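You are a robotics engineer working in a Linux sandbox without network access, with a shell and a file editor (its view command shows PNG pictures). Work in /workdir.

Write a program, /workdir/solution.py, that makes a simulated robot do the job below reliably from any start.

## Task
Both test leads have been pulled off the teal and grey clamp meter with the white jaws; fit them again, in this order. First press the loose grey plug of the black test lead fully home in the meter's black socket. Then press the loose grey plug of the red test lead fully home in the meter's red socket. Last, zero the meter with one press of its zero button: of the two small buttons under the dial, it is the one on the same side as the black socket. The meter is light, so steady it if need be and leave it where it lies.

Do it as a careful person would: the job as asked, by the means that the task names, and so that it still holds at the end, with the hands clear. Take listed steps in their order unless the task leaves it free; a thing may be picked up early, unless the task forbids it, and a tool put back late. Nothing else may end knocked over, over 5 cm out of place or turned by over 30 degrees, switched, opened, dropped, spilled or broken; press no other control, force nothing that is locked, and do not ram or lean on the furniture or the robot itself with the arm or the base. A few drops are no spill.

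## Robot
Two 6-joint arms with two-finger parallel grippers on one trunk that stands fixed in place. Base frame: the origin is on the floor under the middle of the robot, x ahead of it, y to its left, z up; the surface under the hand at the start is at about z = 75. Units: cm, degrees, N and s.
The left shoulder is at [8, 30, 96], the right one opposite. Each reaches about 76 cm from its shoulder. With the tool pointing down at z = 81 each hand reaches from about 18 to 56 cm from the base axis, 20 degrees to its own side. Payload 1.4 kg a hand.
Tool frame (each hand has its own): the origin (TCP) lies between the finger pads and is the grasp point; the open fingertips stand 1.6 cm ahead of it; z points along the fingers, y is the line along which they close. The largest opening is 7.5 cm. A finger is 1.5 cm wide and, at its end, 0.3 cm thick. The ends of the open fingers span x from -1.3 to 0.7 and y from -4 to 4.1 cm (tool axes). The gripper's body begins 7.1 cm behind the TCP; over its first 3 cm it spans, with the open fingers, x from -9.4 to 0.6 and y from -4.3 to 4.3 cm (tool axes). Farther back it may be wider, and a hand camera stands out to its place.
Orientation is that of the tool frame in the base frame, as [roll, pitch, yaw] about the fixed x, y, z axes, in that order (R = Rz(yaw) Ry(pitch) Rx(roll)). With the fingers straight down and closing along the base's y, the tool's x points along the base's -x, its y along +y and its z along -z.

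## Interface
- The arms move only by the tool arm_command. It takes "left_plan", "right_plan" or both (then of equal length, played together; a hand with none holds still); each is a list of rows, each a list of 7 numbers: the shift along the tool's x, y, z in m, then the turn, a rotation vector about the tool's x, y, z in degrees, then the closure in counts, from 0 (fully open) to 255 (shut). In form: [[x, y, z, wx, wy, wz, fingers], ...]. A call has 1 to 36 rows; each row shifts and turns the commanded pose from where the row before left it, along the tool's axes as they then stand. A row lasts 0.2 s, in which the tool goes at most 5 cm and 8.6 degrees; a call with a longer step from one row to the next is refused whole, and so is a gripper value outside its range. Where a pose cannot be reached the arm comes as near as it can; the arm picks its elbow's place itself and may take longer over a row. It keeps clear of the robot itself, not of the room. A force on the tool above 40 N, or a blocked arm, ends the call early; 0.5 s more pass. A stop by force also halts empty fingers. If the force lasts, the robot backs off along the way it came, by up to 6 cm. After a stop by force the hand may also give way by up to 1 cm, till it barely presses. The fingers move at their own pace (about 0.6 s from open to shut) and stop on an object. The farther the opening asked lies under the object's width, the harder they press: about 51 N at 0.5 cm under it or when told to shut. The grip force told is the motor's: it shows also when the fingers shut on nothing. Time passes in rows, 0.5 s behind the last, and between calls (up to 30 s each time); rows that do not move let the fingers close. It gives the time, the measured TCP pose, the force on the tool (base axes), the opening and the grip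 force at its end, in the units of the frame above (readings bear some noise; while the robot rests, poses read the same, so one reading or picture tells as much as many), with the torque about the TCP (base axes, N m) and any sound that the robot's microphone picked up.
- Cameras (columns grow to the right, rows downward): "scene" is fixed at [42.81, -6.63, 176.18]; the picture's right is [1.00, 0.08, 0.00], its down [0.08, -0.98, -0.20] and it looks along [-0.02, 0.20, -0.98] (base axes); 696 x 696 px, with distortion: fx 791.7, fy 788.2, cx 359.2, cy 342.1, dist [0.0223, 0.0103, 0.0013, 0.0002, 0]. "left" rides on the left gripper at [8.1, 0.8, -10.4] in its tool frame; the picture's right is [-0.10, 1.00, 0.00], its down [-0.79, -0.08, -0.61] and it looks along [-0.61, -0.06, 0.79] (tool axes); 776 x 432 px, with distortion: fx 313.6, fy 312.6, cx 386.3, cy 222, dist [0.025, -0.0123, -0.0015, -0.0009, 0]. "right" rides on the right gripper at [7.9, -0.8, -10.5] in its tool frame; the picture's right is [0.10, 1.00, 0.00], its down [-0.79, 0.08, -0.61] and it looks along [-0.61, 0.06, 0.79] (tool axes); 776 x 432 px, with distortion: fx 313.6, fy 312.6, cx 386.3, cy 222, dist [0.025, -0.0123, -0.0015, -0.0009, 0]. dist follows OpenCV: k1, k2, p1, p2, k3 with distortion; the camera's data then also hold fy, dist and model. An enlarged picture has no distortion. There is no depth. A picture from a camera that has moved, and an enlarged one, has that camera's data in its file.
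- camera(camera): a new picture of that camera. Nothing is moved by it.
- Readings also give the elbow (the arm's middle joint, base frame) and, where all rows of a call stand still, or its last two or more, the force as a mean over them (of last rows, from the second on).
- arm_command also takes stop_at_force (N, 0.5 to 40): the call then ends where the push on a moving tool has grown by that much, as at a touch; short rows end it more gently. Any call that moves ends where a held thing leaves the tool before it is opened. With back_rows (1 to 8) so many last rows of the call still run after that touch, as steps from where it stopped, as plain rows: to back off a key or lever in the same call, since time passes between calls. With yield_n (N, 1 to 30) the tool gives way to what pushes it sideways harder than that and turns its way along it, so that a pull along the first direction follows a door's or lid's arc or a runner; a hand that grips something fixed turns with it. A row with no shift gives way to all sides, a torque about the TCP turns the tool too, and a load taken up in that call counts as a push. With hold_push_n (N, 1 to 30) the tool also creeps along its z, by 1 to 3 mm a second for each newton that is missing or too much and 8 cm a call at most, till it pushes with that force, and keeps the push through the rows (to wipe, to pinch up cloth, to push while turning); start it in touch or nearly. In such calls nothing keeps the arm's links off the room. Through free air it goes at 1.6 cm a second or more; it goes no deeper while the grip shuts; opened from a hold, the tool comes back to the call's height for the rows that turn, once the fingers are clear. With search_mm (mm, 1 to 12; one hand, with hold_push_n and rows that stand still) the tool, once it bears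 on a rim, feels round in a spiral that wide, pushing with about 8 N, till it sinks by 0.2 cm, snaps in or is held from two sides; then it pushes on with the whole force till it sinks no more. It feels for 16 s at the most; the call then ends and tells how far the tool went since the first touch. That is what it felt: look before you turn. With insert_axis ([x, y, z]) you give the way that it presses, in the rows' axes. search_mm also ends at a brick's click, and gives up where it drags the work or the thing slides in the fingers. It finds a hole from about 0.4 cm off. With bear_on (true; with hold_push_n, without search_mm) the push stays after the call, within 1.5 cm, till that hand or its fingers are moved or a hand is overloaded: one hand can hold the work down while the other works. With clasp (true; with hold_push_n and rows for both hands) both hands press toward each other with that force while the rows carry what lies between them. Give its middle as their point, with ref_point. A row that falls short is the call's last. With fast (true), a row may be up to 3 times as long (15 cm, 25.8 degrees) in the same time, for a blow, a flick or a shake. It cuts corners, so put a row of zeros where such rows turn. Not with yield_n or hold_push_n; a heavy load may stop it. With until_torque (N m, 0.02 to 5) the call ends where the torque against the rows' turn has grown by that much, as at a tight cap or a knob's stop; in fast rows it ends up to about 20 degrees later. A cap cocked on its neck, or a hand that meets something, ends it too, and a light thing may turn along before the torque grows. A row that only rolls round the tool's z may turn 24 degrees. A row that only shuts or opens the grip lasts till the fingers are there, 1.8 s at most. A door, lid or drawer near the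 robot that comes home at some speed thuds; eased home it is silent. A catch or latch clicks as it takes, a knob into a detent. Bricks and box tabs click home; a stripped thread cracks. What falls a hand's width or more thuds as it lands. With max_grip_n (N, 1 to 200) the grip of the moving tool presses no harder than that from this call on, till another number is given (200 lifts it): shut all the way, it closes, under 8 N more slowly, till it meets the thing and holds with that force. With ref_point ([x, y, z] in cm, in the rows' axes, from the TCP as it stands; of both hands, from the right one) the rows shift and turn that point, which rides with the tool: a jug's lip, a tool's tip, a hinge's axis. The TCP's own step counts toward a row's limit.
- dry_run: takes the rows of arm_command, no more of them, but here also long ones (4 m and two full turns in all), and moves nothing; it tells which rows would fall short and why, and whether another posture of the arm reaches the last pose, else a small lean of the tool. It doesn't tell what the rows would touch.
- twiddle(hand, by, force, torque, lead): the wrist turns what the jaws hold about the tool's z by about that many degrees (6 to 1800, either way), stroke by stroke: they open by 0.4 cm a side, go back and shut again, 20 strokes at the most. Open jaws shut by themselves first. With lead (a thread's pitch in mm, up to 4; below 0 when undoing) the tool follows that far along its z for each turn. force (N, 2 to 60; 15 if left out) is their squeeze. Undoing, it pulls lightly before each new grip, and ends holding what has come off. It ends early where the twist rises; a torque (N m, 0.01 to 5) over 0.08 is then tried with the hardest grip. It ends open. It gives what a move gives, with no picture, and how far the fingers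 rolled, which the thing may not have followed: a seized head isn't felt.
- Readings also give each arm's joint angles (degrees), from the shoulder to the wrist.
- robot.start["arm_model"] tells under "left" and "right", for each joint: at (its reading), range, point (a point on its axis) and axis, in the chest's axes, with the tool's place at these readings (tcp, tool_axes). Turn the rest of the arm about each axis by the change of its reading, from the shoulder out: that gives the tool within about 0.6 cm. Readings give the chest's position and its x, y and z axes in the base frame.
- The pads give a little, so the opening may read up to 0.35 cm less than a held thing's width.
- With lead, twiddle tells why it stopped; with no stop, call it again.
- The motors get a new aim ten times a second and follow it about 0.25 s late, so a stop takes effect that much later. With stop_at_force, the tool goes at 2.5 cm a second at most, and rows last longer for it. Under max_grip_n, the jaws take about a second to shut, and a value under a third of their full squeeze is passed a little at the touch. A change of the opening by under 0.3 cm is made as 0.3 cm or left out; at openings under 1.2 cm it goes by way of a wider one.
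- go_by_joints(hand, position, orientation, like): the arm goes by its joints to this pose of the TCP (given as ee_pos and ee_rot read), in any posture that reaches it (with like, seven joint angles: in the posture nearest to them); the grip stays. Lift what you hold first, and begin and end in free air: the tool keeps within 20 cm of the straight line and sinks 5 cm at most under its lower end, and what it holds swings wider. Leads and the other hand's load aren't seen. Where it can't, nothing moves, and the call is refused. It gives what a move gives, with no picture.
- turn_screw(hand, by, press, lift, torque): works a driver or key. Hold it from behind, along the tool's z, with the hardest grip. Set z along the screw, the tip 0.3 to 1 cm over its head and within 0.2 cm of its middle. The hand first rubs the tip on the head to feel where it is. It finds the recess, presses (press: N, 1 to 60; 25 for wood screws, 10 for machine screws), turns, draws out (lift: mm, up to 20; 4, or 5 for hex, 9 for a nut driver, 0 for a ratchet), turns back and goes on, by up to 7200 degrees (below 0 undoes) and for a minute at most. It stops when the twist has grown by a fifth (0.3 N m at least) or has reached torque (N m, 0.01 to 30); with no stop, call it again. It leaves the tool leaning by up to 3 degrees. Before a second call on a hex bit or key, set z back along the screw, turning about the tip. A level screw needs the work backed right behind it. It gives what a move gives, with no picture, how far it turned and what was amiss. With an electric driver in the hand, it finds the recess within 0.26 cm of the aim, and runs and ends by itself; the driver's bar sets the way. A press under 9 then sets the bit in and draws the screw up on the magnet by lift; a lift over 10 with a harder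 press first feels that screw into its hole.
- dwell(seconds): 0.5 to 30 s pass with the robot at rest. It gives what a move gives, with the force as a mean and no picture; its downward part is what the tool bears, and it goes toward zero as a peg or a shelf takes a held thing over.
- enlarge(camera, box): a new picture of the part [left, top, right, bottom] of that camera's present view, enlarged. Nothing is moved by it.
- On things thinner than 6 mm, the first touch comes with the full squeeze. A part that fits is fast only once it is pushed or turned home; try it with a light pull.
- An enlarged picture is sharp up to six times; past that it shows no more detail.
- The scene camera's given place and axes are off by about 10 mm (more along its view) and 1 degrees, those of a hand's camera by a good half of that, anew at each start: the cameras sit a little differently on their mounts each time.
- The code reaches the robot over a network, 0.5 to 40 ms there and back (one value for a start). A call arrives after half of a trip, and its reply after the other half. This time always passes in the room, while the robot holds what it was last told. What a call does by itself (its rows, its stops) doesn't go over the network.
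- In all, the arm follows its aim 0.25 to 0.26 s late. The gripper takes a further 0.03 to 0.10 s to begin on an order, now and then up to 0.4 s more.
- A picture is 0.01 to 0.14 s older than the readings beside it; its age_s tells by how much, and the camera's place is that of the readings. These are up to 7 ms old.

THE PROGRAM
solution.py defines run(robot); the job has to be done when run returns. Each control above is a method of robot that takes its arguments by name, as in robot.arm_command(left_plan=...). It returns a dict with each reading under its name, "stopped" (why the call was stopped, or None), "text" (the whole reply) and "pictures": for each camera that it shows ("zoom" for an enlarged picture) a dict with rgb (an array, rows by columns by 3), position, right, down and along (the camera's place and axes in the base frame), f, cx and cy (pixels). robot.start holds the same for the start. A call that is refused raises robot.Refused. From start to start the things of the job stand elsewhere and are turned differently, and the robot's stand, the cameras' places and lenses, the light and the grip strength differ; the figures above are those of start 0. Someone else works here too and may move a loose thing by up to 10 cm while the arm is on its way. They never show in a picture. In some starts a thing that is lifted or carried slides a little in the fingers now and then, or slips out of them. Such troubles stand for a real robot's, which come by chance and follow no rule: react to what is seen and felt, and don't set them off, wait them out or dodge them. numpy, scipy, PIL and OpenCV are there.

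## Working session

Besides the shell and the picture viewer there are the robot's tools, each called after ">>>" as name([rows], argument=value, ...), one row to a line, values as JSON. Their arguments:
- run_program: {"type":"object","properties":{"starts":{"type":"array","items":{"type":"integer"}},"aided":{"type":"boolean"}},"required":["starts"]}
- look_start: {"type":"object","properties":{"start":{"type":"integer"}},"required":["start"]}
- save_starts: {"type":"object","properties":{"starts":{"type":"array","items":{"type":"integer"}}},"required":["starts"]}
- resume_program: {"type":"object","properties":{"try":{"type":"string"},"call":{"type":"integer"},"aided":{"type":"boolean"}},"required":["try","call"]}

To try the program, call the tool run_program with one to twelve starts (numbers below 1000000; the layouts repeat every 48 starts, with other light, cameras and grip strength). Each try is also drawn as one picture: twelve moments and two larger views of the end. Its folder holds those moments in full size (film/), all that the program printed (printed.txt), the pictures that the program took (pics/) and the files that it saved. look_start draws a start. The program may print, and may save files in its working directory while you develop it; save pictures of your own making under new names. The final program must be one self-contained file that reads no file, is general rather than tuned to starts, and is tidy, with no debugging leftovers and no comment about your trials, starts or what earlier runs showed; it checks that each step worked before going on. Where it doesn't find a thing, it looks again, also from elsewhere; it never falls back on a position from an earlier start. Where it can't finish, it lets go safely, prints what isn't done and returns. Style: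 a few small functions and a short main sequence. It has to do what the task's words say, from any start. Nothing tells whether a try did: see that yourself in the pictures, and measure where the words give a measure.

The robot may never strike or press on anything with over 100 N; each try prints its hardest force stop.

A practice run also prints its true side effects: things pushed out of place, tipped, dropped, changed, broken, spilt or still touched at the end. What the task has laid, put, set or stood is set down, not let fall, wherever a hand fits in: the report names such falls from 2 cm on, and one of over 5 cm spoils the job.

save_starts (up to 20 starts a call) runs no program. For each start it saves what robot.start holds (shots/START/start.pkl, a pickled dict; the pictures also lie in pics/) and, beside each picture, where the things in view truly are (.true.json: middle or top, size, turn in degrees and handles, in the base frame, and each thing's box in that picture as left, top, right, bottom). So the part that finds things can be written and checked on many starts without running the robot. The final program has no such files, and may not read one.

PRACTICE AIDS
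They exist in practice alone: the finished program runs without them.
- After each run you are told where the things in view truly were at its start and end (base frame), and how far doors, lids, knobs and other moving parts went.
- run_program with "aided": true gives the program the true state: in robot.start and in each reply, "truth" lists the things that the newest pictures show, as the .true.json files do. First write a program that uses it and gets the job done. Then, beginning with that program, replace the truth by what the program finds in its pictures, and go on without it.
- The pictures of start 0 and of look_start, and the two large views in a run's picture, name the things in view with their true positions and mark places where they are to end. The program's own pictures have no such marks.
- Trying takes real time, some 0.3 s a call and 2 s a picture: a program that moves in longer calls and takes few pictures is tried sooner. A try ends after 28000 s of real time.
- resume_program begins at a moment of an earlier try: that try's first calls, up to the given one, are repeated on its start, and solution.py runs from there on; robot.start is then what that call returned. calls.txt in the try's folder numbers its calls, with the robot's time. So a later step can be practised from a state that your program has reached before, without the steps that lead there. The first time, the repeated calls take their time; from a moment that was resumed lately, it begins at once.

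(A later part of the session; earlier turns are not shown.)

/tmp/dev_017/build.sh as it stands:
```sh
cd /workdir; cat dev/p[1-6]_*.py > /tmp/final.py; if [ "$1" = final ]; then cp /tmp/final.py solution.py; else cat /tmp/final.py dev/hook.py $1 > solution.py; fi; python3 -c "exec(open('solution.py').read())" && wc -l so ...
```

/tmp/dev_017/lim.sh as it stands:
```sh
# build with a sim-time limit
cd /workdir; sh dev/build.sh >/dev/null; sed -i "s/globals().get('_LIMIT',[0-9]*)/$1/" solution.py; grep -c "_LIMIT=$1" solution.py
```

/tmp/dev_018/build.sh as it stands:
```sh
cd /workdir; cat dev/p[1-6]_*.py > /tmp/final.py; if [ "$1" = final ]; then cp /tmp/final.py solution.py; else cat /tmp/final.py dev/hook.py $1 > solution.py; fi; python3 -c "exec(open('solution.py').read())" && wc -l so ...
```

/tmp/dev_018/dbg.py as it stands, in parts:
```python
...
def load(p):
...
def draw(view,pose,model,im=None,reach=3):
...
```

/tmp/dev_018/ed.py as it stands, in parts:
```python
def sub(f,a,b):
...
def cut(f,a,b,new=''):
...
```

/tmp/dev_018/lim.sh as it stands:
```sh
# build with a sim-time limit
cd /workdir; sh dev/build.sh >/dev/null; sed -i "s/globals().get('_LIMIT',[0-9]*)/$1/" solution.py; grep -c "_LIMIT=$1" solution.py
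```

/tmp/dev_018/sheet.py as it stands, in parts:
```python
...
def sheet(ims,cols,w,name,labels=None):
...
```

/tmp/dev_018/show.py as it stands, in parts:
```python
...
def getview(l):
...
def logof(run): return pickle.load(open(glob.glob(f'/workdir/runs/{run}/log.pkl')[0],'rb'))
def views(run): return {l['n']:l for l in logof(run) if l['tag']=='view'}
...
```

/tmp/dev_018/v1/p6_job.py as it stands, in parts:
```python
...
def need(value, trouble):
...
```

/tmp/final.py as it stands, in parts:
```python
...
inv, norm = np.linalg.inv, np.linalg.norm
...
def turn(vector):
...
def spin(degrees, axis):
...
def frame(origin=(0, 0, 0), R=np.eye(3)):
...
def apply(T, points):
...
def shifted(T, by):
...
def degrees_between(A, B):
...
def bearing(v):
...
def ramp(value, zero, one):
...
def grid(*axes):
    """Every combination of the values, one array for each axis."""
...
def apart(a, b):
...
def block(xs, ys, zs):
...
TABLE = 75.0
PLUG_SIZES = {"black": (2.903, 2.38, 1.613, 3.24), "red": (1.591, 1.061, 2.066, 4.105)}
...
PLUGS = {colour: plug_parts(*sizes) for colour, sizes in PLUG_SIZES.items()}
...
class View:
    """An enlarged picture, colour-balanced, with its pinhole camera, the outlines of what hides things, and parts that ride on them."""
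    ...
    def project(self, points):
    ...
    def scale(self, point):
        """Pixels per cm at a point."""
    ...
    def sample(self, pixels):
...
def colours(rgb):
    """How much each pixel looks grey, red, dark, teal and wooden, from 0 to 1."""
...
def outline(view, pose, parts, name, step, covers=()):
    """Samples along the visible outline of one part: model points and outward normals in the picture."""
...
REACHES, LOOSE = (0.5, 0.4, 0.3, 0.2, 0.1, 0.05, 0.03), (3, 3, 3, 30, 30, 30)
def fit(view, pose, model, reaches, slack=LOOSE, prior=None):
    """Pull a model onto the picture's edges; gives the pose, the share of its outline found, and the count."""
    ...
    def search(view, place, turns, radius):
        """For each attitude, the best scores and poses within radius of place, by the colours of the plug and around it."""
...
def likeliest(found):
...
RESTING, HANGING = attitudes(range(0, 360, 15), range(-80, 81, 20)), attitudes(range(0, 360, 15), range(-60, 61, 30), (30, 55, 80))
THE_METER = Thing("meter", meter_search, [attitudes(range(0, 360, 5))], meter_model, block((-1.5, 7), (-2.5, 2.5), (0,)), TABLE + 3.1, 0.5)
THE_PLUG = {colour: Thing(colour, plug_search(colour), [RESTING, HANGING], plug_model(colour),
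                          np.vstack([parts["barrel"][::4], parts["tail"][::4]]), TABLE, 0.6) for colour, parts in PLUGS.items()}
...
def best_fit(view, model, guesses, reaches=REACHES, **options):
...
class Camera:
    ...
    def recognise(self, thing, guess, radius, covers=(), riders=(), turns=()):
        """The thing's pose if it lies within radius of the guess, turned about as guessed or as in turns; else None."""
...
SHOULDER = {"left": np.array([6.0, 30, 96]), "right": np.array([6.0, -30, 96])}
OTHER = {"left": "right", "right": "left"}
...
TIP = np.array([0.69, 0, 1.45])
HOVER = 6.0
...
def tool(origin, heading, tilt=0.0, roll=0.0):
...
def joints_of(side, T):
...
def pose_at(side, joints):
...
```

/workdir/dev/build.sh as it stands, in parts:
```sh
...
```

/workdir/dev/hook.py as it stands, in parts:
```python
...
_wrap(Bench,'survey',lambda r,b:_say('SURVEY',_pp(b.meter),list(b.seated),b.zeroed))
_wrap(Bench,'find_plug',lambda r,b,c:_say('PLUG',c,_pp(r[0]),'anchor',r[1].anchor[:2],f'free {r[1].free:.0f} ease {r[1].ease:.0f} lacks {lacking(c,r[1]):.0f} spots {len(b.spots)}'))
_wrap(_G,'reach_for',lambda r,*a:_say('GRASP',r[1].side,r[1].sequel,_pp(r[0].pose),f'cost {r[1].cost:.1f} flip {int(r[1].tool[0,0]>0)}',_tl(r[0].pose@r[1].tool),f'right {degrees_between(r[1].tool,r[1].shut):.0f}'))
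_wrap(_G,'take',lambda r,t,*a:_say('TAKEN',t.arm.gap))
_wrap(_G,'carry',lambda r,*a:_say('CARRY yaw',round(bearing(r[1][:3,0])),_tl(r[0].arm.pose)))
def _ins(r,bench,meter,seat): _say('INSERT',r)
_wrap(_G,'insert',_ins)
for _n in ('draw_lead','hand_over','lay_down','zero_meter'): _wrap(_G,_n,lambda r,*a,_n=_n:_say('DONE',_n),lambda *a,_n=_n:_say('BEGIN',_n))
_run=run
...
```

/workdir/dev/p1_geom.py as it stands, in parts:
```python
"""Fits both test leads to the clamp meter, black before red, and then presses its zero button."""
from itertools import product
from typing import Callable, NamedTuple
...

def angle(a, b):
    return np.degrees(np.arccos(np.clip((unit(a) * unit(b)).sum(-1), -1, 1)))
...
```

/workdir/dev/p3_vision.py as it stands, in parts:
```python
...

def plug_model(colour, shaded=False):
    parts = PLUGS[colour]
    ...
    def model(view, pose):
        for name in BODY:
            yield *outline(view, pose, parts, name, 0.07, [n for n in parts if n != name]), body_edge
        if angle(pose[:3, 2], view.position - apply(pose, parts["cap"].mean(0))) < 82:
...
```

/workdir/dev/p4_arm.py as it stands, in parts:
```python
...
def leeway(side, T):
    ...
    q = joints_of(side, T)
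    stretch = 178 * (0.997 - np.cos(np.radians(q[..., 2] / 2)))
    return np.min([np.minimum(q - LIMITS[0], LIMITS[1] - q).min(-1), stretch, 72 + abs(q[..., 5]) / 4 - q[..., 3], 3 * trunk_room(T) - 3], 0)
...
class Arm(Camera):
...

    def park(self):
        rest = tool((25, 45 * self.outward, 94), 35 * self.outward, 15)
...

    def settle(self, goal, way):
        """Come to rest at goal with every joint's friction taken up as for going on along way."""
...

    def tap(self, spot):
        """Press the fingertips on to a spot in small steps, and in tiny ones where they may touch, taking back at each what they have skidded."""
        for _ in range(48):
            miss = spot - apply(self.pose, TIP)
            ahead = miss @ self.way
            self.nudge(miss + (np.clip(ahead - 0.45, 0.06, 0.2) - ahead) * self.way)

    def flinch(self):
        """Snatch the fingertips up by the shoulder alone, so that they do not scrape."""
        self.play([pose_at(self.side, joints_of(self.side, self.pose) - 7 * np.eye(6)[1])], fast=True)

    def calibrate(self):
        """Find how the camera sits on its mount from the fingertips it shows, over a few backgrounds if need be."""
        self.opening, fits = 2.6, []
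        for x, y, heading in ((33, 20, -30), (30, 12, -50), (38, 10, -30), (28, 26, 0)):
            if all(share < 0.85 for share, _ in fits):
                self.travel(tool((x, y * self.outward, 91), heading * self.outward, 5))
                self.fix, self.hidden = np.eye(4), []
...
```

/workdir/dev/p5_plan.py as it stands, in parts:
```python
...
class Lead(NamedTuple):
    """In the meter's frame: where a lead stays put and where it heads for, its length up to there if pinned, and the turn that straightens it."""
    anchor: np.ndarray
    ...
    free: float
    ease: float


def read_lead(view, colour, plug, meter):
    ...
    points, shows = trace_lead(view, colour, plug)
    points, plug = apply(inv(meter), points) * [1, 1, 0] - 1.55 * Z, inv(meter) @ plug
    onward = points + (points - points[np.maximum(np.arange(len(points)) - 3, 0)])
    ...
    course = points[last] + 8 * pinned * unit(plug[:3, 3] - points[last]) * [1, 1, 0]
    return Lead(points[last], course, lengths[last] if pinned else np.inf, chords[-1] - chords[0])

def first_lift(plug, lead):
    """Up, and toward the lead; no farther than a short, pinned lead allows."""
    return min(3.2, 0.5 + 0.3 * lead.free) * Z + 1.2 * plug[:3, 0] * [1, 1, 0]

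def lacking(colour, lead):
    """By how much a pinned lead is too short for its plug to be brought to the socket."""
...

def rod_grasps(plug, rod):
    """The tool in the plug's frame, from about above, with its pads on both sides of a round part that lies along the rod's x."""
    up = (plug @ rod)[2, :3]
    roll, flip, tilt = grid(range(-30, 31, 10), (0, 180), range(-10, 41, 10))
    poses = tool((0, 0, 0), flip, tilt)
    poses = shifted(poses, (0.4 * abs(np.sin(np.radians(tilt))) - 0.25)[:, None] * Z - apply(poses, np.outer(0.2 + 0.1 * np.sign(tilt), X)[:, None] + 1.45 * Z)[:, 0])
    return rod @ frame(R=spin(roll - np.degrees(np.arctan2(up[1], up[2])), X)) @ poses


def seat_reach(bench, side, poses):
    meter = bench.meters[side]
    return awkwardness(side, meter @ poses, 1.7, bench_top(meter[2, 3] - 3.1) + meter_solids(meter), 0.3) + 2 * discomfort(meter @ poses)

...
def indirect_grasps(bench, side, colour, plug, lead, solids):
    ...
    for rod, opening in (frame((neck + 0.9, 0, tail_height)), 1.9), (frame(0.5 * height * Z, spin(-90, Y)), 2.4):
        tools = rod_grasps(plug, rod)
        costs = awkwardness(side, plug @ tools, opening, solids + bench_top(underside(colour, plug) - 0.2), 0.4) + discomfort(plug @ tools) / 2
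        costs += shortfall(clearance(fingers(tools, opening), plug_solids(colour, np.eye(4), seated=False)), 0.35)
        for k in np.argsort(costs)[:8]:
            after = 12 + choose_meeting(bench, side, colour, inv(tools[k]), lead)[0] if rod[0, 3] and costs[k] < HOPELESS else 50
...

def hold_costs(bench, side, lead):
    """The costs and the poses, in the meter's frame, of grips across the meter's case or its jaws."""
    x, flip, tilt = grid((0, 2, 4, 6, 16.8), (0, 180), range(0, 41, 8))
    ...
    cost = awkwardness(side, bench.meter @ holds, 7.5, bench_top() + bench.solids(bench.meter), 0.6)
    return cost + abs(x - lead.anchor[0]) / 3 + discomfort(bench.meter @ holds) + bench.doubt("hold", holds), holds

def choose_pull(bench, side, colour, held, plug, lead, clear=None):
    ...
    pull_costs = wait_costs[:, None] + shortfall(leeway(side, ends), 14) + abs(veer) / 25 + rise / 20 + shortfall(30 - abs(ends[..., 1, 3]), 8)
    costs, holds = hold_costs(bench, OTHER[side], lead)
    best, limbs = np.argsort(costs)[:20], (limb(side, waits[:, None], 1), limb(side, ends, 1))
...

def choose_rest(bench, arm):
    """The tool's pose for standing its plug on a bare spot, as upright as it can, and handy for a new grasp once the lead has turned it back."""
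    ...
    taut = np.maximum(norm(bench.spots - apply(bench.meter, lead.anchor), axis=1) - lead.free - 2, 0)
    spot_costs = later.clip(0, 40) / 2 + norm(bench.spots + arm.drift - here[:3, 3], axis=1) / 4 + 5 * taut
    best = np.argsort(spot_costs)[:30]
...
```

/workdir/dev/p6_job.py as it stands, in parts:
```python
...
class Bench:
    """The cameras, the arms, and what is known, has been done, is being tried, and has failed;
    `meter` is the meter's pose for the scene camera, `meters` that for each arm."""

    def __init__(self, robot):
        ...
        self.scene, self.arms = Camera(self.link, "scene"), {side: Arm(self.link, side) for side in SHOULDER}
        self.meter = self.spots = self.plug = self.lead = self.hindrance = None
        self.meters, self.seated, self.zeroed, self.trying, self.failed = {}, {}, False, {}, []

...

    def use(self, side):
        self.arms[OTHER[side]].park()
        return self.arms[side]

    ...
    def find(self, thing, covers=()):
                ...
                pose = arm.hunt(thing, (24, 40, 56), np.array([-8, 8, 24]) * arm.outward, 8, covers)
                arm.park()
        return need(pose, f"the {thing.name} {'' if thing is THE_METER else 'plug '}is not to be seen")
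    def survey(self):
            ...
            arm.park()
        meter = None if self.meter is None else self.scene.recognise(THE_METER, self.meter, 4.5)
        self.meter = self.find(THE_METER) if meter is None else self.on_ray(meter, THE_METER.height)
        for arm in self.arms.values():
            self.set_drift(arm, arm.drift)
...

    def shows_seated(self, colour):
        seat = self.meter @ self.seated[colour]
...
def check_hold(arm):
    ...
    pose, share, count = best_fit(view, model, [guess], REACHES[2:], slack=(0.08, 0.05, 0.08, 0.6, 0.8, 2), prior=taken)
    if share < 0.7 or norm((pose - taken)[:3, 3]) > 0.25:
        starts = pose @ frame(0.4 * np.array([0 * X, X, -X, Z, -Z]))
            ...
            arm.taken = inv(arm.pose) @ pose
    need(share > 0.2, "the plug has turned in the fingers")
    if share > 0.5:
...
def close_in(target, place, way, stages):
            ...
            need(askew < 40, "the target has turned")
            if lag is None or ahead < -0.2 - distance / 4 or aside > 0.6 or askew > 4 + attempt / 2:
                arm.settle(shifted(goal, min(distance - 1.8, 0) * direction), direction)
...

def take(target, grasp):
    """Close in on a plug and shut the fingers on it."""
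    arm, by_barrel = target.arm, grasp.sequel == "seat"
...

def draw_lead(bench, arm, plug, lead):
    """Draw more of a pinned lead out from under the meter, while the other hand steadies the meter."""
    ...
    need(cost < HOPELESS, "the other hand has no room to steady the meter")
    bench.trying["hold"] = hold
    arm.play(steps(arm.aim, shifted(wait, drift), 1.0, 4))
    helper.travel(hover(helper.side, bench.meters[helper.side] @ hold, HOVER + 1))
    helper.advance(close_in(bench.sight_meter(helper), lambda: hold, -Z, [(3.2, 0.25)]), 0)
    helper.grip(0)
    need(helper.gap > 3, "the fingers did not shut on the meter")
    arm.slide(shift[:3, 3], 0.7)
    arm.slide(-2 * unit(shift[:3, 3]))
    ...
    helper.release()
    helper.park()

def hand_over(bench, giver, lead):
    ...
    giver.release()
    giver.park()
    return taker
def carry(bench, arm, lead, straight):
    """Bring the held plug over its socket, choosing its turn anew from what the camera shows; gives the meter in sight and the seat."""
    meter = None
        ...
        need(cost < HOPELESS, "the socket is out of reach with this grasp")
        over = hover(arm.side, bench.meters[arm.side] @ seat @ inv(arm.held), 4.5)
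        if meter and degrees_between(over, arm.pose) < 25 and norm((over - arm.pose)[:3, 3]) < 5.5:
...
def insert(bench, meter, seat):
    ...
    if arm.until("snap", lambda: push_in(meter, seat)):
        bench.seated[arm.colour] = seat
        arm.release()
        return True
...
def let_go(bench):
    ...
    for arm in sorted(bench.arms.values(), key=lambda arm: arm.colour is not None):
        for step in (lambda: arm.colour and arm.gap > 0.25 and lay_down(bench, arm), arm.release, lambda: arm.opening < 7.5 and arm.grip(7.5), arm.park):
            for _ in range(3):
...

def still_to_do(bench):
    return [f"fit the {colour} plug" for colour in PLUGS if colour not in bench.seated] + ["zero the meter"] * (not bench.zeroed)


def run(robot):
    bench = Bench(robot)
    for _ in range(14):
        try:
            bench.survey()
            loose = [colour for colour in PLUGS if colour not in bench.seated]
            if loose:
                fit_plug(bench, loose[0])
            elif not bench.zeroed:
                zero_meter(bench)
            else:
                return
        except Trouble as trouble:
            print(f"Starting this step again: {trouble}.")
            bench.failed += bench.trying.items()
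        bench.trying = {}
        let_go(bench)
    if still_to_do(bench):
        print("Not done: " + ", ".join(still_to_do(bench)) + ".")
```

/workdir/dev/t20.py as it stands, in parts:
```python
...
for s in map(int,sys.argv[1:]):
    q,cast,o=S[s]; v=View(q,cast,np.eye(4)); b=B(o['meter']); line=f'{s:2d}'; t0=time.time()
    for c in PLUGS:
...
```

```bash
cd /workdir; rm -rf /tmp/dev_028; mkdir /tmp/dev_028; cp dev/p*.py dev/hook.py /tmp/dev_028; cat > /tmp/e.py <<'E'
exec(open('/workdir/dev/ed.py').read())
# H: tap
cut('p4_','    def tap(self','    def calibrate','''    def tap(self, spot):
        """Bring the fingertips near a spot in small steps, then lower them in tiny ones by the shoulder alone, so that they do not skid."""
        for _ in range(8):
            miss = spot - apply(self.pose, TIP)
            if miss @ self.way > 0.5:
                self.nudge(miss - max(miss @ self.way - 0.3, 0.38) * self.way)
        for _ in range(36):
            self.play([self.dipped(self.aim, 0.1)])

    def flinch(self):
        """Snatch the fingertips up by the shoulder alone, so that they do not scrape."""
        self.play(steps(self.aim, self.dipped(self.pose, -7), 14, 25), fast=True)

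    def dipped(self, pose, degrees):
        return pose_at(self.side, joints_of(self.side, pose) + degrees * np.eye(6)[1])

''')
cut('p4_','    def park(self)','    def settle')
sub('p4_','stretch = 178 * (0.997 - np.cos(np.radians(q[..., 2] / 2)))','stretch = 195 * (0.992 - np.cos(np.radians(q[..., 2] / 2)))')
# park with a detour
sub('p6_','''    def use(self, side):
        self.arms[OTHER[side]].park()
''','''    def park(self, arm):
        """Take an arm out of the way, by a detour if it would sweep the other one."""
        rest, other = tool((25, 45 * arm.outward, 94), 35 * arm.outward, 15), self.arms[OTHER[arm.side]]

        def cost(via):
            path = np.vstack([route(arm.side, arm.aim, via), route(arm.side, via, rest)])
            gaps = apart(limb(arm.side, path, arm.gap), limb(other.side, other.pose, other.gap))
            return np.maximum(3.5 - gaps, 0).sum() + (0.2 * norm(via - arm.aim) + shortfall(leeway(arm.side, via), 5)) * (norm(via - arm.aim) > 0)

        for goal in min(shifted(arm.aim, block((0, -5), np.array([0, 10, 20]) * arm.outward, (0, 8, 16))), key=cost), rest:
            if norm((arm.aim - goal)[:3, 3]) > 3:
                arm.travel(goal)

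    def use(self, side):
        self.park(self.arms[OTHER[side]])
''')
s=open('/workdir/dev/p6_job.py').read()
s=s.replace('arm.park()','self.park(arm)').replace('helper.park()','bench.park(helper)').replace('giver.park()','bench.park(giver)').replace('arm.grip(7.5), arm.park):','arm.grip(7.5), lambda: bench.park(arm)):')
open('/workdir/dev/p6_job.py','w').write(s)
# B
sub('p6_','ahead < -0.2 - distance / 4 or','ahead + distance < 0.75 * stages[-1][0] - 0.2 or')
# A
cut('p6_','    meter = None\n    for _ in range(4):\n        check_hold(arm)','        over = hover','''    meter, slants = None, np.array([0, -4, 4, -8, 8])
    for _ in range(5):
        check_hold(arm)
        costs, seats = seat_costs(bench, arm.side, arm.colour, arm.held @ frame(R=spin(slants, Y)), lead, straight)
        seats = seats @ frame(R=spin(-slants, Y))[:, None]
        turning = degrees_between(meter.pose @ seats, arm.pose @ arm.held) if meter else 0
        cost, seat = cheapest(costs + 0.9 * abs(slants)[:, None] + np.minimum(turning / 8, 12), seats)
        need(cost < HOPELESS, "the socket is out of reach with this grasp")
''')
sub('p6_','choosing its turn anew from what the camera shows; gives','choosing its turn anew from what the camera shows, and a slight slant if that helps\n    the arm to reach; gives')
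sub('p6_','        bench.seated[arm.colour] = seat\n','        bench.seated[arm.colour] = level(seat)\n')
sub('p1_','def angle(a, b):','''def level(T):
    """The same place and heading, with z straight up."""
    return frame(T[:3, 3], spin(bearing(T[:3, 0]), Z))


def angle(a, b):''')
sub('p5_','''    return awkwardness(side, meter @ poses, 1.7, bench_top(meter[2, 3] - 3.1) + meter_solids(meter), 0.3) + 2 * discomfort(meter @ poses)''',
'''    cost = awkwardness(side, meter @ poses, 1.7, bench_top(meter[2, 3] - 3.1) + meter_solids(meter), 0.3)
    return cost + 15 * ramp(leeway(side, meter @ poses), 12, 0) ** 2 + 2 * discomfort(meter @ poses)''')
# C
cut('p5_','def rod_grasps','def seat_reach','''def rod_grasps(plug, rod):
    """The tool in the plug's frame, from about above, with its pads on both sides of a round part that lies along the rod's x,
    and how far the fingertips reach past that part's middle."""
    up = (plug @ rod)[2, :3]
    roll, flip, tilt, depth = grid(range(-30, 31, 10), (0, 180), range(-10, 41, 10), (0.25, 0.6))
    poses = tool((0, 0, 0), flip, tilt)
    poses = shifted(poses, (0.4 * abs(np.sin(np.radians(tilt))) - depth)[:, None] * Z - apply(poses, np.outer(0.2 + 0.1 * np.sign(tilt), X)[:, None] + 1.45 * Z)[:, 0])
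    return rod @ frame(R=spin(roll - np.degrees(np.arctan2(up[1], up[2])), X)) @ poses, depth


''')
sub('p5_','        tools = rod_grasps(plug, rod)\n','        tools, depths = rod_grasps(plug, rod)\n')
sub('p5_','seated=False)), 0.35)\n','seated=False)), 0.35) + 5 * (depths < 0.5)\n')
# D
sub('p5_','norm(bench.spots + arm.drift - here[:3, 3], axis=1) / 4','norm(bench.spots - bench.plug[:3, 3], axis=1) / 3')
# E
sub('p5_','''its length up to there if pinned, and the turn that straightens it."""''','''its length up to there if pinned, the turn that straightens it,
    and whether the other lead lies across it near its plug."""''')
sub('p5_','    ease: float\n','    ease: float\n    crossed: bool\n')
sub('p5_','''    points, plug = apply(inv(meter), points)''','''    near = np.vstack([apply(plug, (0.7, 0, PLUG_SIZES[colour][1])), points[:9]])
    crossed = (colours(view.sample(view.project(np.linspace(near[:-1], near[1:], 24))))[RIVAL[colour]] > 0.6).any()
    points, plug = apply(inv(meter), points)''')
sub('p5_','chords[-1] - chords[0])','chords[-1] - chords[0], crossed and not pinned)')
cut('p5_','    """Up, and toward the lead','def lacking','''    """Up, no farther than a short, pinned lead allows; toward the lead, or away from it to get out from under the other one."""
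    return min(3.2, 0.5 + 0.3 * lead.free) * Z + (-3.2 if lead.crossed else 1.2) * plug[:3, 0] * [1, 1, 0]


''')
sub('p2_','BODY = ','RIVAL = {"black": "red", "red": "black"}\nBODY = ')
# G
sub('p3_','''def plug_model(colour, shaded=False):''','''def unveiled(view, pose, points, normals, colour):
    """The samples of an outline that do not lie under a lead of this colour."""
    if not len(points):
        return points, normals
    across = np.array([[-0.45], [0], [0.45]]) * view.scale(pose[:3, 3]) * normals[:, None]
    inner, middle, outer = colours(view.sample(view.project(apply(pose, points))[:, None] + across))[colour].T
    keep = middle - np.maximum(inner, outer) < 0.6
    return points[keep], normals[keep]


def plug_model(colour, shaded=False):''')
sub('p3_','yield *outline(view, pose, parts, name, 0.07, [n for n in parts if n != name]), body_edge','yield *unveiled(view, pose, *outline(view, pose, parts, name, 0.07, [n for n in parts if n != name]), RIVAL[colour]), body_edge')
# I
cut('p6_','    if share < 0.7 or norm((pose - taken)','    need(share > 0.2','''    for least, slip, swing in (0.7, 0.4, 0), (0.5, 0.8, 18):
        if share < least or norm((pose - taken)[:3, 3]) > 0.25 and not swing:
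            starts = [*pose @ frame(slip * np.array([X, -X, Z, -Z])), *pose @ frame(R=turn(np.unique(swing * np.array([Y, -Y, Z, -Z]), axis=0)))]
            other = best_fit(view, model, starts, REACHES[1:], slack=(slip, 0.1, slip, 2, 4 + swing / 3, 5 + swing / 3), prior=taken)
            if other[1] > 0.6 and other[1] * other[2] > 1.15 * share * count:
                pose, share, count = other
                arm.taken = inv(arm.pose) @ pose
''')
# F
sub('p5_','def hold_costs(bench, side, lead):\n    """The costs and the poses, in the meter\'s frame, of grips across the meter\'s case or its jaws."""','def hold_costs(bench, side, near):\n    """The costs and the poses, in the meter\'s frame, of grips across the meter\'s case or its jaws, best near this place along it."""')
sub('p5_','abs(x - lead.anchor[0]) / 3','abs(x - near) / 3')
sub('p5_','hold_costs(bench, OTHER[side], lead)','hold_costs(bench, OTHER[side], lead.anchor[0])')
sub('p5_','def choose_rest(','''def choose_haul(bench, side):
    """The cost, the grip on the meter and the meter's new pose, for sliding it all or most of the way back to where it lay."""
    (costs, holds), shares = hold_costs(bench, side, 6), np.array([1, 0.8, 0.5])
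    goals = between(level(bench.meter), level(bench.home), shares)[:, None]
    return cheapest(costs + shortfall(leeway(side, shifted(goals @ holds, bench.arms[side].drift)), 14) + 40 * (1 - shares[:, None]), holds, goals)


def choose_rest(''')
sub('p6_','''    helper.travel(hover(helper.side, bench.meters[helper.side] @ hold, HOVER + 1))
    helper.advance(close_in(bench.sight_meter(helper), lambda: hold, -Z, [(3.2, 0.25)]), 0)
    helper.grip(0)
    need(helper.gap > 3, "the fingers did not shut on the meter")
''','''    hold_meter(bench, helper, hold)
''')
sub('p6_','''    bench.trying["hold"] = hold
    arm.play(steps(arm.aim, shifted(wait''','''    arm.play(steps(arm.aim, shifted(wait''')
sub('p6_','''def draw_lead(bench''','''def hold_meter(bench, arm, hold):
    arm.opening, bench.trying["hold"] = 7.5, hold
    arm.travel(hover(arm.side, bench.meters[arm.side] @ hold, HOVER + 1))
    arm.advance(close_in(bench.sight_meter(arm), lambda: hold, -Z, [(3.2, 0.25)]), 0)
    arm.grip(0)
    need(arm.gap > 3, "the fingers did not shut on the meter")


def put_back(bench):
    """Slide the meter back if the stiff leads have dragged it off."""
    bench.hauls += 1
    arm = bench.use(min(SHOULDER, key=lambda side: choose_haul(bench, side)[0]))
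    cost, hold, goal = choose_haul(bench, arm.side)
    need(cost < HOPELESS, "no hand can take hold of the meter")
    hold_meter(bench, arm, hold)
    arm.play(steps(arm.aim, shifted(goal, arm.drift) @ inv(shifted(level(bench.meter), arm.drift)) @ arm.aim, 0.7, 2.5) )
    arm.release()


def draw_lead(bench''')
sub('p6_','2.5) )','2.5))')
sub('p6_','''    `meter` is the meter's pose for the scene camera, `meters` that for each arm."""''','''    `meter` is the meter's pose for the scene camera, `meters` that for each arm, and `home` where it has to stay."""''')
sub('p6_','self.meter = self.spots = ','self.meter = self.home = self.spots = ')
sub('p6_','self.zeroed, self.trying, self.failed = {}, {}, False, {}, []','self.zeroed, self.hauls, self.trying, self.failed = {}, {}, False, 0, {}, []')
sub('p6_','    def shows_seated(','''    def note_home(self):
        """Where the meter lies just before anything is touched is where it has to stay."""
        if self.home is None:
            meter = self.scene.recognise(THE_METER, self.meter, 11)
            self.home = self.meter if meter is None else self.on_ray(meter, THE_METER.height)

    def strayed(self):
        return self.home is not None and (norm(apply(self.meter - self.home, 9.8 * X)[:2]) > 3.7 or degrees_between(level(self.meter), level(self.home)) > 22)

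    def shows_seated(''')
sub('p6_','    take(target, grasp)\n    arm, lift','    bench.note_home()\n    take(target, grasp)\n    arm, lift')
cut('p6_','def still_to_do',None,'''def still_to_do(bench):
    """What is left to do, in order: each step's name and its function."""
    steps_left = [("slide the meter back", put_back)] * bench.strayed()
    steps_left += [(f"fit the {colour} plug", partial(fit_plug, colour=colour)) for colour in PLUGS if colour not in bench.seated]
    return steps_left + [("zero the meter", zero_meter)] * (not bench.zeroed)


def run(robot):
    bench = Bench(robot)
    for _ in range(18):
        try:
            bench.survey()
            todo = [step for _, step in still_to_do(bench) if step is not put_back or bench.hauls < 5]
            if not todo:
                break
            todo[0](bench)
        except Trouble as trouble:
            print(f"Starting this step again: {trouble}.")
            bench.failed += bench.trying.items()
        bench.trying = {}
        let_go(bench)
    if still_to_do(bench):
        print("Not done: " + ", ".join(name for name, _ in still_to_do(bench)) + ".")
''')
sub('p6_','return self.home is not None and (norm(apply(self.meter - self.home, 9.8 * X)[:2]) > 3.7 or degrees_between(level(self.meter), level(self.home)) > 22)','''meter, home = self.meter, self.meter if self.home is None else self.home
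        return meter is not None and bool(norm(apply(meter - home, 9.8 * X)[:2]) > 3.7 or degrees_between(level(meter), level(home)) > 22)''')
sub('p1_','from itertools import','from functools import partial\nfrom itertools import')
sub('hook',"'lay_down','zero_meter')","'lay_down','zero_meter','put_back')")
sub('hook',"spots {len(b.spots)}'","spots {len(b.spots)}'+' CROSSED'*bool(r[1].crossed)")
sub('hook',"round(bearing(r[1][:3,0])),","round(bearing(r[1][:3,0])),f'sl{angle(r[1][:3,2],Z):.0f}',")
E
python3 /tmp/e.py && sh dev/build.sh
cat > dev/t43.py <<'E'
# refit logged plug views with and without the veil
exec(open('/workdir/dev/show.py').read().split("if __name__")[0])
real=unveiled
rows=[]
for d in sorted(glob.glob('/workdir/runs/028_*')):
    for l in logof(d.split('/')[-1]):
        if l['tag']!='view': continue
        for kind,pose,share,count,guess in l['fits'][:1]:
            if kind in PLUGS and (share>0.45) and np.random.default_rng(l['n']).random()<0.5:
                v=getview(l); r=[]
                for f in (lambda v,p,a,b,c:(a,b)),real:
                    unveiled=f; r.append(fit(v,pose,plug_model(kind,len(l['hidden'])>0 and l['gap'] is not None and l['gap']<1.2),REACHES[3:],slack=(.3,.3,.3,3,3,3)))
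                rows.append((d[-2:],l['n'],kind,l['cam'],r[0][1],r[1][1],r[0][2],r[1][2],norm((r[0][0]-r[1][0])[:3,3])))
for r in rows:
    if abs(r[4]-r[5])>0.06 or abs(r[6]-r[7])>10 or r[8]>0.15: print(*r[:4],*[f'{x:.2f}' for x in r[4:]])
print(len(rows))
E
time python3 dev/t43.py | head -70
```

```text
1674 solution.py
23 184 red left 0.83 0.80 112.21 97.09 0.01
28 20 black scene 0.50 0.46 86.78 75.52 0.12
28 265 red right 0.81 0.84 89.56 79.52 0.07
28 290 red right 0.74 0.83 76.77 76.51 0.03
31 70 red scene 0.68 0.69 127.91 127.85 0.16
32 184 red right 0.60 0.57 110.00 84.71 0.12
32 239 red right 0.65 0.73 122.34 108.39 1.23
32 244 red right 0.73 0.89 98.00 94.99 0.11
32 246 red right 0.70 0.86 96.24 96.53 0.00
196
real	0m19.847s
user	0m19.729s
sys	0m0.260s
```

```bash
cd /workdir; cat > dev/t44.py <<'E'
exec(open('/workdir/dev/show.py').read().split("if __name__")[0])
V=views(sys.argv[1]); ims=[]
for n in map(int,sys.argv[2:]):
    l=V[n]; v=getview(l); kind,_,sh,ct,guess=l['fits'][0]; thing=THE_PLUG[kind]
    nods, yaws = grid((-7, 0, 7), range(-12, 13, 4)); radius=2.5 if l['cam']=='scene' else 6
    found = likeliest(thing.search(v, guess[:3, 3], [*spin(nods, v.axes[0]) @ guess[:3, :3] @ spin(yaws, Z), *RESTING], radius))[:5]
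    R=[fit(v,g,thing.model,REACHES) for g in [guess, frame(found[0][:3, 3], guess[:3, :3])] + found]
    print(n,f'was {sh:.2f} {ct:.0f}:',' | '.join(f'{s:.2f} {c:.0f} {p[:3,3].round(1)} l{angle(p[:3,2],Z):.0f}' for p,s,c in R))
    ims.append(draw(v,max(R,key=lambda r:r[1]*r[2])[0],thing.model,np.ascontiguousarray(v.raw[...,::-1])))
sheet(ims,3,600,'a',sys.argv[2:])
E
python3 dev/t44.py 028_start32 72 122 124 184 73 81
```

```text
72 was 0.52 97: 0.54 91 [34.9 -8.1 71.2] l15 | 0.49 83 [34.9 -8.1 71.4] l15 | 0.53 90 [34.9 -8.2 71.1] l15 | 0.62 98 [34.9 -6.8 74.1] l2 | 0.62 96 [34.8 -6.8 74. ] l2 | 0.51 87 [34.9 -8.1 71.3] l15 | 0.51 86 [34.9 -8.1 71.3] l15
122 was 0.61 109: 0.27 32 [34.1 -7.8 75.7] l16 | 0.73 110 [33.6 -7.3 75.3] l4 | 0.72 110 [33.6 -7.2 75.3] l5 | 0.72 108 [33.6 -7.2 75.4] l4 | 0.71 109 [33.6 -7.2 75.3] l5 | 0.72 107 [33.6 -7.3 75.4] l4 | 0.72 109 [33.6 -7.3 75.3] l3
124 was 0.49 93: 0.45 75 [34.1 -7.5 75. ] l43 | 0.19 33 [33.1 -6.9 76.9] l37 | 0.47 90 [33.4 -7.9 72.3] l8 | 0.47 89 [33.4 -7.9 72.2] l9 | 0.48 90 [33.4 -7.9 72.3] l8 | 0.30 55 [29.6 -4.9 76.6] l50 | 0.27 47 [29.7 -4.7 79.9] l37
184 was 0.59 109: 0.19 21 [34.  -7.7 76.4] l16 | 0.70 106 [33.6 -7.3 75.3] l3 | 0.73 108 [33.6 -7.1 75.5] l8 | 0.69 105 [33.6 -7.3 75.3] l3 | 0.71 107 [33.6 -7.3 75.3] l3 | 0.70 106 [33.6 -7.3 75.4] l4 | 0.70 105 [33.6 -7.3 75.4] l4
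73 was 0.40 77: 0.33 60 [ 30.7 -17.6  90.7] l12 | 0.28 48 [ 30.8 -17.4  91.1] l11 | 0.31 50 [ 30.9 -17.8  90.3] l8 | 0.31 54 [ 31.  -17.2  91.6] l6 | 0.29 50 [ 30.8 -17.4  91.2] l11 | 0.31 53 [ 31.  -17.7  90.3] l3 | 0.35 60 [ 30.8 -17.3  91.5] l12
81 was 0.43 65: 0.40 60 [65.1  3.5 69.1] l152 | 0.41 60 [65.1  3.4 69. ] l152 | 0.41 60 [65.1  3.5 69.3] l152 | 0.39 57 [64.5  3.9 71.2] l154 | 0.42 62 [64.4  3.8 71.2] l152 | 0.38 57 [65.   3.5 69.5] l152 | 0.38 51 [64.   4.2 72.7] l141
```

```bash
cd /workdir; cat > dev/t45.py <<'E'
exec(open('/workdir/dev/dbg.py').read())
S={**pickle.load(open('dev/scene0.pkl','rb')),**pickle.load(open('dev/scene1.pkl','rb'))}
out=[]
for s in sorted(S):
    q,cast,o=S[s]; v=View(q,cast,np.eye(4))
    for c in PLUGS:
        P=o[c].copy(); P[2,3]+=TABLE-apply(P,THE_PLUG[c].corners)[:,2].min()
        if read_lead(v,c,P,o['meter']).crossed: out.append(f'{s}{c[0]}')
print(out)
E
python3 dev/t45.py; sed -i "s/b=B(o\['meter'\]);/b=B(o['meter']);/" dev/t20.py; (python3 dev/t20.py 29 36 37 38 39 40 41 > /tmp/a.txt &  python3 dev/t20.py 42 43 44 45 46 47 10 > /tmp/b.txt; wait); cat /tmp/a.txt /tmp/b.txt
```

```text
['13r', '17b', '32r', '38r', '39b', '40r', '47r']
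29 | b l0 e76 9 r seat t40 r0 seat 6 y-174 t40 L1 | r l0 e-63 12 r seat t40 r0 seat 10 y-162 t38 L0 | z 16 l t57 4s
36 | b l20 e-129 10 l seat t42 r0 seat 9 y174 t47 L1 | r l0 e29 17 r seat t35 r0 seat 14 y180 t33 L0 | z 2 r t18 4s
37 | b l0 e15 3 r seat t-0 r0 seat 1 y108 t-1 L0 | r l20 e-57 10 r seat t-0 r20 seat 5 y-66 t1 L4 | z 1 r t16 4s
38 | b l20 e-66 2 r seat t19 r0 seat 2 y84 t21 L0 | r l80 e45 38 l hand t29 r0 M14 f0 seat 11 y174 t35 L0 | z 1 r t11 11s
39 | b l0 e-126 46 l lay  t-0 r0 seat 121 y90 t2 L0 | r l0 e-163 32 l seat t25 r0 seat 26 y0 t27 L12 | z 2 l t12 15s
40 | b l20 e130 PIN24/-10 27 l hand t-9 r0 M14 f0 seat 9 y66 t36 L4 | r l20 e70 31 r seat t25 r20 seat 26 y6 t25 L14 | z 8 r t25 15s
41 | b l0 e-62 PIN8/20 13 r seat t35 r0 PULL 20 x7 turn37 [ 19. -23.   7.] seat 12 y60 t36 L5 | r l0 e61 16 l seat t45 r0 seat 15 y-60 t44 L5 | z 4 r t25 12s
42 | b l0 e35 1 r seat t20 r0 seat 0 y90 t20 L0 | r l40 e44 32 r seat t24 r28 seat 13 y174 t25 L0 | z 2 r t10 11s
43 | b l0 e-5 5 l seat t35 r0 seat 4 y120 t37 L0 | r l0 e-165 2 r seat t10 r0 seat 2 y-90 t11 L0 | z 1 r t9 5s
44 | b l0 e-180 PIN14/1 9 r seat t25 r0 PULL 22 x18 turn25 [-3.  3.  3.] seat 2 y108 t24 L0 | r l20 e-38 22 r seat t45 r20 seat 16 y168 t44 L0 | z 4 r t23 18s
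45 | b l0 e-145 39 r seat t25 r0 seat 30 y-114 t25 L8 | r l0 e-64 45 r lay  t10 r0 seat 246 y-96 t12 L0 | z 3 r t22 15s
46 | b l0 e77 3 l seat t30 r0 seat 2 y90 t30 L0 | r l0 e-68 13 l seat t40 r0 seat 12 y-174 t41 L0 | z 3 l t24 4s
47 | b l0 e-28 4 r seat t30 r0 seat 3 y174 t30 L1 | r l20 e23 37 r seat t20 r20 seat 22 y-168 t19 L0 | z 7 r t12 10s
10 | b l0 e26 33 l seat t45 r0 seat 31 y-24 t47 L15 | r l0 e98 26 l seat t45 r0 seat 25 y-36 t46 L9 | z 12 r t33 16s
```

```bash
cd /workdir; sh dev/lim.sh 800
```

```text
1
```

>>> run_program(starts=[36,37,38,39,40,41,42,43,44,45,46,47])

```text
start 36: the program ran to its end; ended at 484 s after 293 calls; force stops 0; side effects: none; picture: runs/030_start36/film.png
truly, at the start (base frame, cm): black meter plug middle [43.5, -5.8, 76.1], turned -28.0 degrees; clamp meter middle [51.5, 5.3, 76.5], turned 1.0 degrees; red meter plug middle [31.4, -7.8, 75.6], turned 173.0 degrees; meter zero button middle [50.4, -1.2, 78.1], slid to -0.0 (shut 0.0, open 0.1); red hook-up wire middle [46.8, -28.6, 78.3]; blue hook-up wire middle [46.3, -28.4, 78.1]; circuit board middle [43.6, -36.6, 78.6], turned 177.0 degrees; black hook-up wire middle [47.0, -28.6, 78.0]; board holder middle [43.6, -36.6, 77.9], turned 177.0 degrees; orange hook-up wire middle [47.5, -28.8, 77.7]; red test probe middle [38.1, -28.0, 75.6], turned -87.0 degrees; black test probe middle [41.0, -26.7, 75.6], turned -85.0 degrees; teal hook-up wire middle [47.8, -28.9, 77.4]; probe station middle [42.8, -40.5, 76.4], turned 176.0 degrees; needle point three middle [44.6, -43.0, 78.8], turned to 0.2 degrees (shut 0.0, open -6.0); ribbon cable middle [52.2, -27.6, 77.0], turned to 0.1 degrees (shut 0.0, open 80.0)
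truly, at the end (base frame, cm): black meter plug middle [50.3, -6.2, 79.7], turned -124.0 degrees; clamp meter middle [51.4, 5.1, 76.5], turned 0.0 degrees; red meter plug middle [52.6, -3.0, 79.0], turned 123.0 degrees; meter zero button middle [50.4, -1.3, 78.1], slid to -0.0 (shut 0.0, open 0.1); probe needle seven middle [36.8, -49.1, 78.9], slid to 0.0 (shut 0.0, open 1.2); needle post seven middle [38.1, -45.4, 78.7], turned to 0.0 degrees (shut 0.0, open 25.0); probe needle six middle [38.3, -49.5, 79.0], slid to 0.0 (shut 0.0, open 1.2); probe needle five middle [39.2, -49.4, 78.9], slid to 0.0 (shut 0.0, open 1.2); needle post six middle [39.5, -45.5, 78.7], turned to 0.0 degrees (shut 0.0, open 25.0); needle post five middle [40.9, -45.5, 78.7], turned to 0.0 degrees (shut 0.0, open 25.0); probe needle four middle [42.2, -45.4, 78.9], slid to 0.0 (shut 0.0, open 1.2); probe needle three middle [42.0, -50.6, 79.0], slid to 0.0 (shut 0.0, open 0.4); needle post four middle [42.4, -45.7, 78.7], turned to 0.0 degrees (shut 0.0, open 25.0); test lead clip middle [43.6, -51.4, 79.7], turned 176.0 degrees; needle post three middle [43.9, -45.8, 78.7], turned to 0.0 degrees (shut 0.0, open 25.0); probe needle two middle [43.8, -50.6, 79.0], slid to 0.0 (shut 0.0, open 0.4)
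truly, parts that move: meter zero button slides from 0 (shut) to 1 (open) mm: -0 at the start, -0 to 0.6 on the way, -0 at the end; needle point three turns from 0 (shut) to -6 (open) degrees: 0.2 at the start, 0.2 to 0.2 on the way, 0.2 at the end; ribbon cable turns from 0 (shut) to 80 (open) degrees: 0.1 at the start, -0.1 to 0.1 on the way, -0.1 at the end; ribbon cable turns from 0 (shut) to 80 (open) degrees: -0.1 at the start, -0.1 to -0.1 on the way, -0.1 at the end; ribbon cable turns from 0 (shut) to 80 (open) degrees: -0 at the start, -0 to -0 on the way, -0 at the end; probe needle seven slides from 0 (shut) to 12 (open) mm: 0 at the start, 0 to 0 on the way, 0 at the end; needle post seven turns from 0 (shut) to 25 (open) degrees: 0 at the start, 0 to 0 on the way, 0 at the end; probe needle six slides from 0 (shut) to 12 (open) mm: 0 at the start, 0 to 0 on the way, 0 at the end

start 37: the program ran to its end; ended at 176 s after 147 calls; force stops 0; side effects: none; picture: runs/030_start37/film.png
truly, at the start (base frame, cm): black meter plug middle [28.0, 7.7, 76.4], turned 33.0 degrees; clamp meter middle [54.5, -5.4, 76.5], turned -94.0 degrees; red meter plug middle [37.4, -10.9, 75.7], turned 9.0 degrees; meter zero button middle [48.1, -3.9, 78.1], slid to -0.0 (shut 0.0, open 0.1); circuit board middle [38.6, -31.6, 78.6], turned 177.0 degrees; board holder middle [38.6, -31.6, 77.9], turned 177.0 degrees; needle point three middle [39.6, -38.0, 78.8], turned to 0.2 degrees (shut 0.0, open -6.0); red hook-up wire middle [41.8, -23.6, 78.2]; needle point two middle [40.9, -38.2, 78.8], turned to 0.2 degrees (shut 0.0, open -6.0); black hook-up wire middle [42.0, -23.7, 78.0]; probe station middle [37.8, -35.5, 76.4], turned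 176.0 degrees; needle point one middle [41.9, -38.2, 78.8], turned to 0.2 degrees (shut 0.0, open -6.0); blue hook-up wire middle [41.3, -23.4, 77.9]; orange hook-up wire middle [42.5, -23.8, 77.7]; teal hook-up wire middle [42.8, -23.9, 77.4]; probe needle four middle [37.2, -40.4, 78.9], slid to 0.0 (shut 0.0, open 1.2)
truly, at the end (base frame, cm): black meter plug middle [44.6, -2.3, 79.7], turned 68.0 degrees; clamp meter middle [54.5, -5.4, 76.5], turned -94.0 degrees; red meter plug middle [45.1, -7.6, 79.0], turned -42.0 degrees; meter zero button middle [48.1, -3.9, 78.1], slid to -0.0 (shut 0.0, open 0.1); probe needle seven middle [31.8, -44.1, 78.9], slid to 0.0 (shut 0.0, open 1.2); probe needle six middle [33.3, -44.5, 79.0], slid to 0.0 (shut 0.0, open 1.2); probe needle five middle [34.2, -44.4, 78.9], slid to 0.0 (shut 0.0, open 1.2); needle post seven middle [33.1, -40.4, 78.7], turned to 0.0 degrees (shut 0.0, open 25.0); needle post six middle [34.5, -40.5, 78.7], turned to 0.0 degrees (shut 0.0, open 25.0); probe needle three middle [37.0, -45.6, 79.0], slid to 0.0 (shut 0.0, open 0.4); needle post five middle [35.9, -40.5, 78.7], turned to 0.0 degrees (shut 0.0, open 25.0); test lead clip middle [38.6, -46.4, 79.7], turned 176.0 degrees; probe needle four middle [37.2, -40.4, 78.9], slid to 0.0 (shut 0.0, open 1.2); needle post four middle [37.4, -40.7, 78.7], turned to 0.0 degrees (shut 0.0, open 25.0); probe needle two middle [38.8, -45.6, 79.0], slid to 0.0 (shut 0.0, open 0.4); needle post three middle [38.9, -40.8, 78.7], turned to 0.0 degrees (shut 0.0, open 25.0)
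truly, parts that move: meter zero button slides from 0 (shut) to 1 (open) mm: -0 at the start, -0 to 0.8 on the way, -0 at the end; needle point three turns from 0 (shut) to -6 (open) degrees: 0.2 at the start, 0.2 to 0.2 on the way, 0.2 at the end; needle point two turns from 0 (shut) to -6 (open) degrees: 0.2 at the start, 0.2 to 0.2 on the way, 0.2 at the end; needle point one turns from 0 (shut) to -6 (open) degrees: 0.2 at the start, 0.2 to 0.2 on the way, 0.2 at the end; probe needle four slides from 0 (shut) to 12 (open) mm: 0 at the start, 0 to 0 on the way, 0 at the end; ribbon cable turns from 0 (shut) to 80 (open) degrees: -0 at the start, -0 to -0 on the way, 0 at the end; ribbon cable turns from 0 (shut) to 80 (open) degrees: -0.1 at the start, -0.2 to -0.1 on the way, -0.2 at the end; meter hold button slides from 0 (shut) to 1 (open) mm: -0 at the start, -0 to -0 on the way, -0 at the end

start 38: the program ran to its end; ended at 268 s after 186 calls; force stops 0; side effects: none; picture: runs/030_start38/film.png
truly, at the start (base frame, cm): black meter plug middle [36.2, 9.8, 76.3], turned -128.0 degrees; clamp meter middle [39.3, -5.9, 76.5], turned 97.0 degrees; red meter plug middle [27.3, -13.9, 74.0], turned -157.0 degrees; meter zero button middle [45.9, -6.2, 78.1], slid to -0.0 (shut 0.0, open 0.1); blue hook-up wire middle [46.3, -28.4, 78.1]; red hook-up wire middle [46.8, -28.6, 78.3]; circuit board middle [43.6, -36.6, 78.6], turned 177.0 degrees; black hook-up wire middle [47.0, -28.6, 78.0]; board holder middle [43.6, -36.6, 77.9], turned 177.0 degrees; red test probe middle [38.1, -28.0, 75.6], turned -87.0 degrees; orange hook-up wire middle [47.5, -28.8, 77.7]; black test probe middle [41.0, -26.7, 75.6], turned -85.0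 degrees; teal hook-up wire middle [47.8, -28.9, 77.4]; probe station middle [42.8, -40.5, 76.4], turned 176.0 degrees; needle point three middle [44.6, -43.0, 78.8], turned to 0.2 degrees (shut 0.0, open -6.0); ribbon cable middle [52.2, -27.6, 77.0], turned to 0.2 degrees (shut 0.0, open 80.0)
truly, at the end (base frame, cm): black meter plug middle [50.3, -6.5, 79.7], turned -71.0 degrees; clamp meter middle [39.4, -5.7, 76.5], turned 97.0 degrees; red meter plug middle [48.9, -1.5, 79.0], turned 125.0 degrees; meter zero button middle [46.0, -6.0, 78.1], slid to -0.0 (shut 0.0, open 0.1); probe needle seven middle [36.8, -49.1, 78.9], slid to 0.0 (shut 0.0, open 1.2); needle post seven middle [38.1, -45.4, 78.7], turned to 0.0 degrees (shut 0.0, open 25.0); probe needle six middle [38.3, -49.5, 79.0], slid to 0.0 (shut 0.0, open 1.2); needle post six middle [39.5, -45.5, 78.7], turned to 0.0 degrees (shut 0.0, open 25.0); probe needle five middle [39.2, -49.4, 78.9], slid to 0.0 (shut 0.0, open 1.2); needle post five middle [40.9, -45.5, 78.7], turned to 0.0 degrees (shut 0.0, open 25.0); probe needle four middle [42.2, -45.4, 78.9], slid to 0.0 (shut 0.0, open 1.2); needle post four middle [42.4, -45.7, 78.7], turned to 0.0 degrees (shut 0.0, open 25.0); probe needle three middle [42.0, -50.6, 79.0], slid to 0.0 (shut 0.0, open 0.4); test lead clip middle [43.6, -51.4, 79.7], turned 176.0 degrees; needle post three middle [43.9, -45.8, 78.7], turned to 0.0 degrees (shut 0.0, open 25.0); probe needle two middle [43.8, -50.6, 79.0], slid to 0.0 (shut 0.0, open 0.4)
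truly, parts that move: meter zero button slides from 0 (shut) to 1 (open) mm: -0 at the start, -0 to 0.9 on the way, -0 at the end; needle point three turns from 0 (shut) to -6 (open) degrees: 0.2 at the start, 0.2 to 0.2 on the way, 0.2 at the end; ribbon cable turns from 0 (shut) to 80 (open) degrees: 0.2 at the start, -0.1 to 0.2 on the way, -0.1 at the end; clamp jaw trigger turns from 0 (shut) to 18 (open) degrees: -0 at the start, -0 to -0 on the way, -0 at the end; meter dial turns from 0 (shut) to 105 (open) degrees: 35 at the start, 35 to 35 on the way, 35 at the end; probe needle seven slides from 0 (shut) to 12 (open) mm: 0 at the start, 0 to 0 on the way, 0 at the end; needle post seven turns from 0 (shut) to 25 (open) degrees: 0 at the start, 0 to 0 on the way, 0 at the end; probe needle six slides from 0 (shut) to 12 (open) mm: 0 at the start, 0 to 0 on the way, 0 at the end

start 39: the program ran to its end; ended at 198 s after 135 calls; force stops 0; side effects: none; picture: runs/030_start39/film.png
truly, at the start (base frame, cm): black meter plug middle [31.5, 5.1, 76.4], turned -30.0 degrees; clamp meter middle [45.6, 10.0, 76.5], turned 38.0 degrees; red meter plug middle [31.2, -10.6, 75.7], turned 45.0 degrees; meter zero button middle [48.7, 4.3, 78.1], slid to -0.0 (shut 0.0, open 0.1); circuit board middle [43.6, -31.6, 78.6], turned 177.0 degrees; board holder middle [43.6, -31.6, 77.9], turned 177.0 degrees; probe station middle [42.8, -35.5, 76.4], turned 176.0 degrees; needle point three middle [44.6, -38.0, 78.8], turned to 0.2 degrees (shut 0.0, open -6.0); needle point two middle [45.9, -38.2, 78.8], turned to 0.2 degrees (shut 0.0, open -6.0); red hook-up wire middle [46.8, -23.6, 78.3]; blue hook-up wire middle [46.3, -23.4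, 78.1]; probe needle four middle [42.2, -40.4, 78.9], slid to 0.0 (shut 0.0, open 1.2); needle post six middle [39.5, -40.5, 78.7], turned to 0.0 degrees (shut 0.0, open 25.0); needle post seven middle [38.1, -40.4, 78.7], turned to 0.0 degrees (shut 0.0, open 25.0); needle post five middle [40.9, -40.5, 78.7], turned to 0.0 degrees (shut 0.0, open 25.0); black hook-up wire middle [47.0, -23.6, 78.0]
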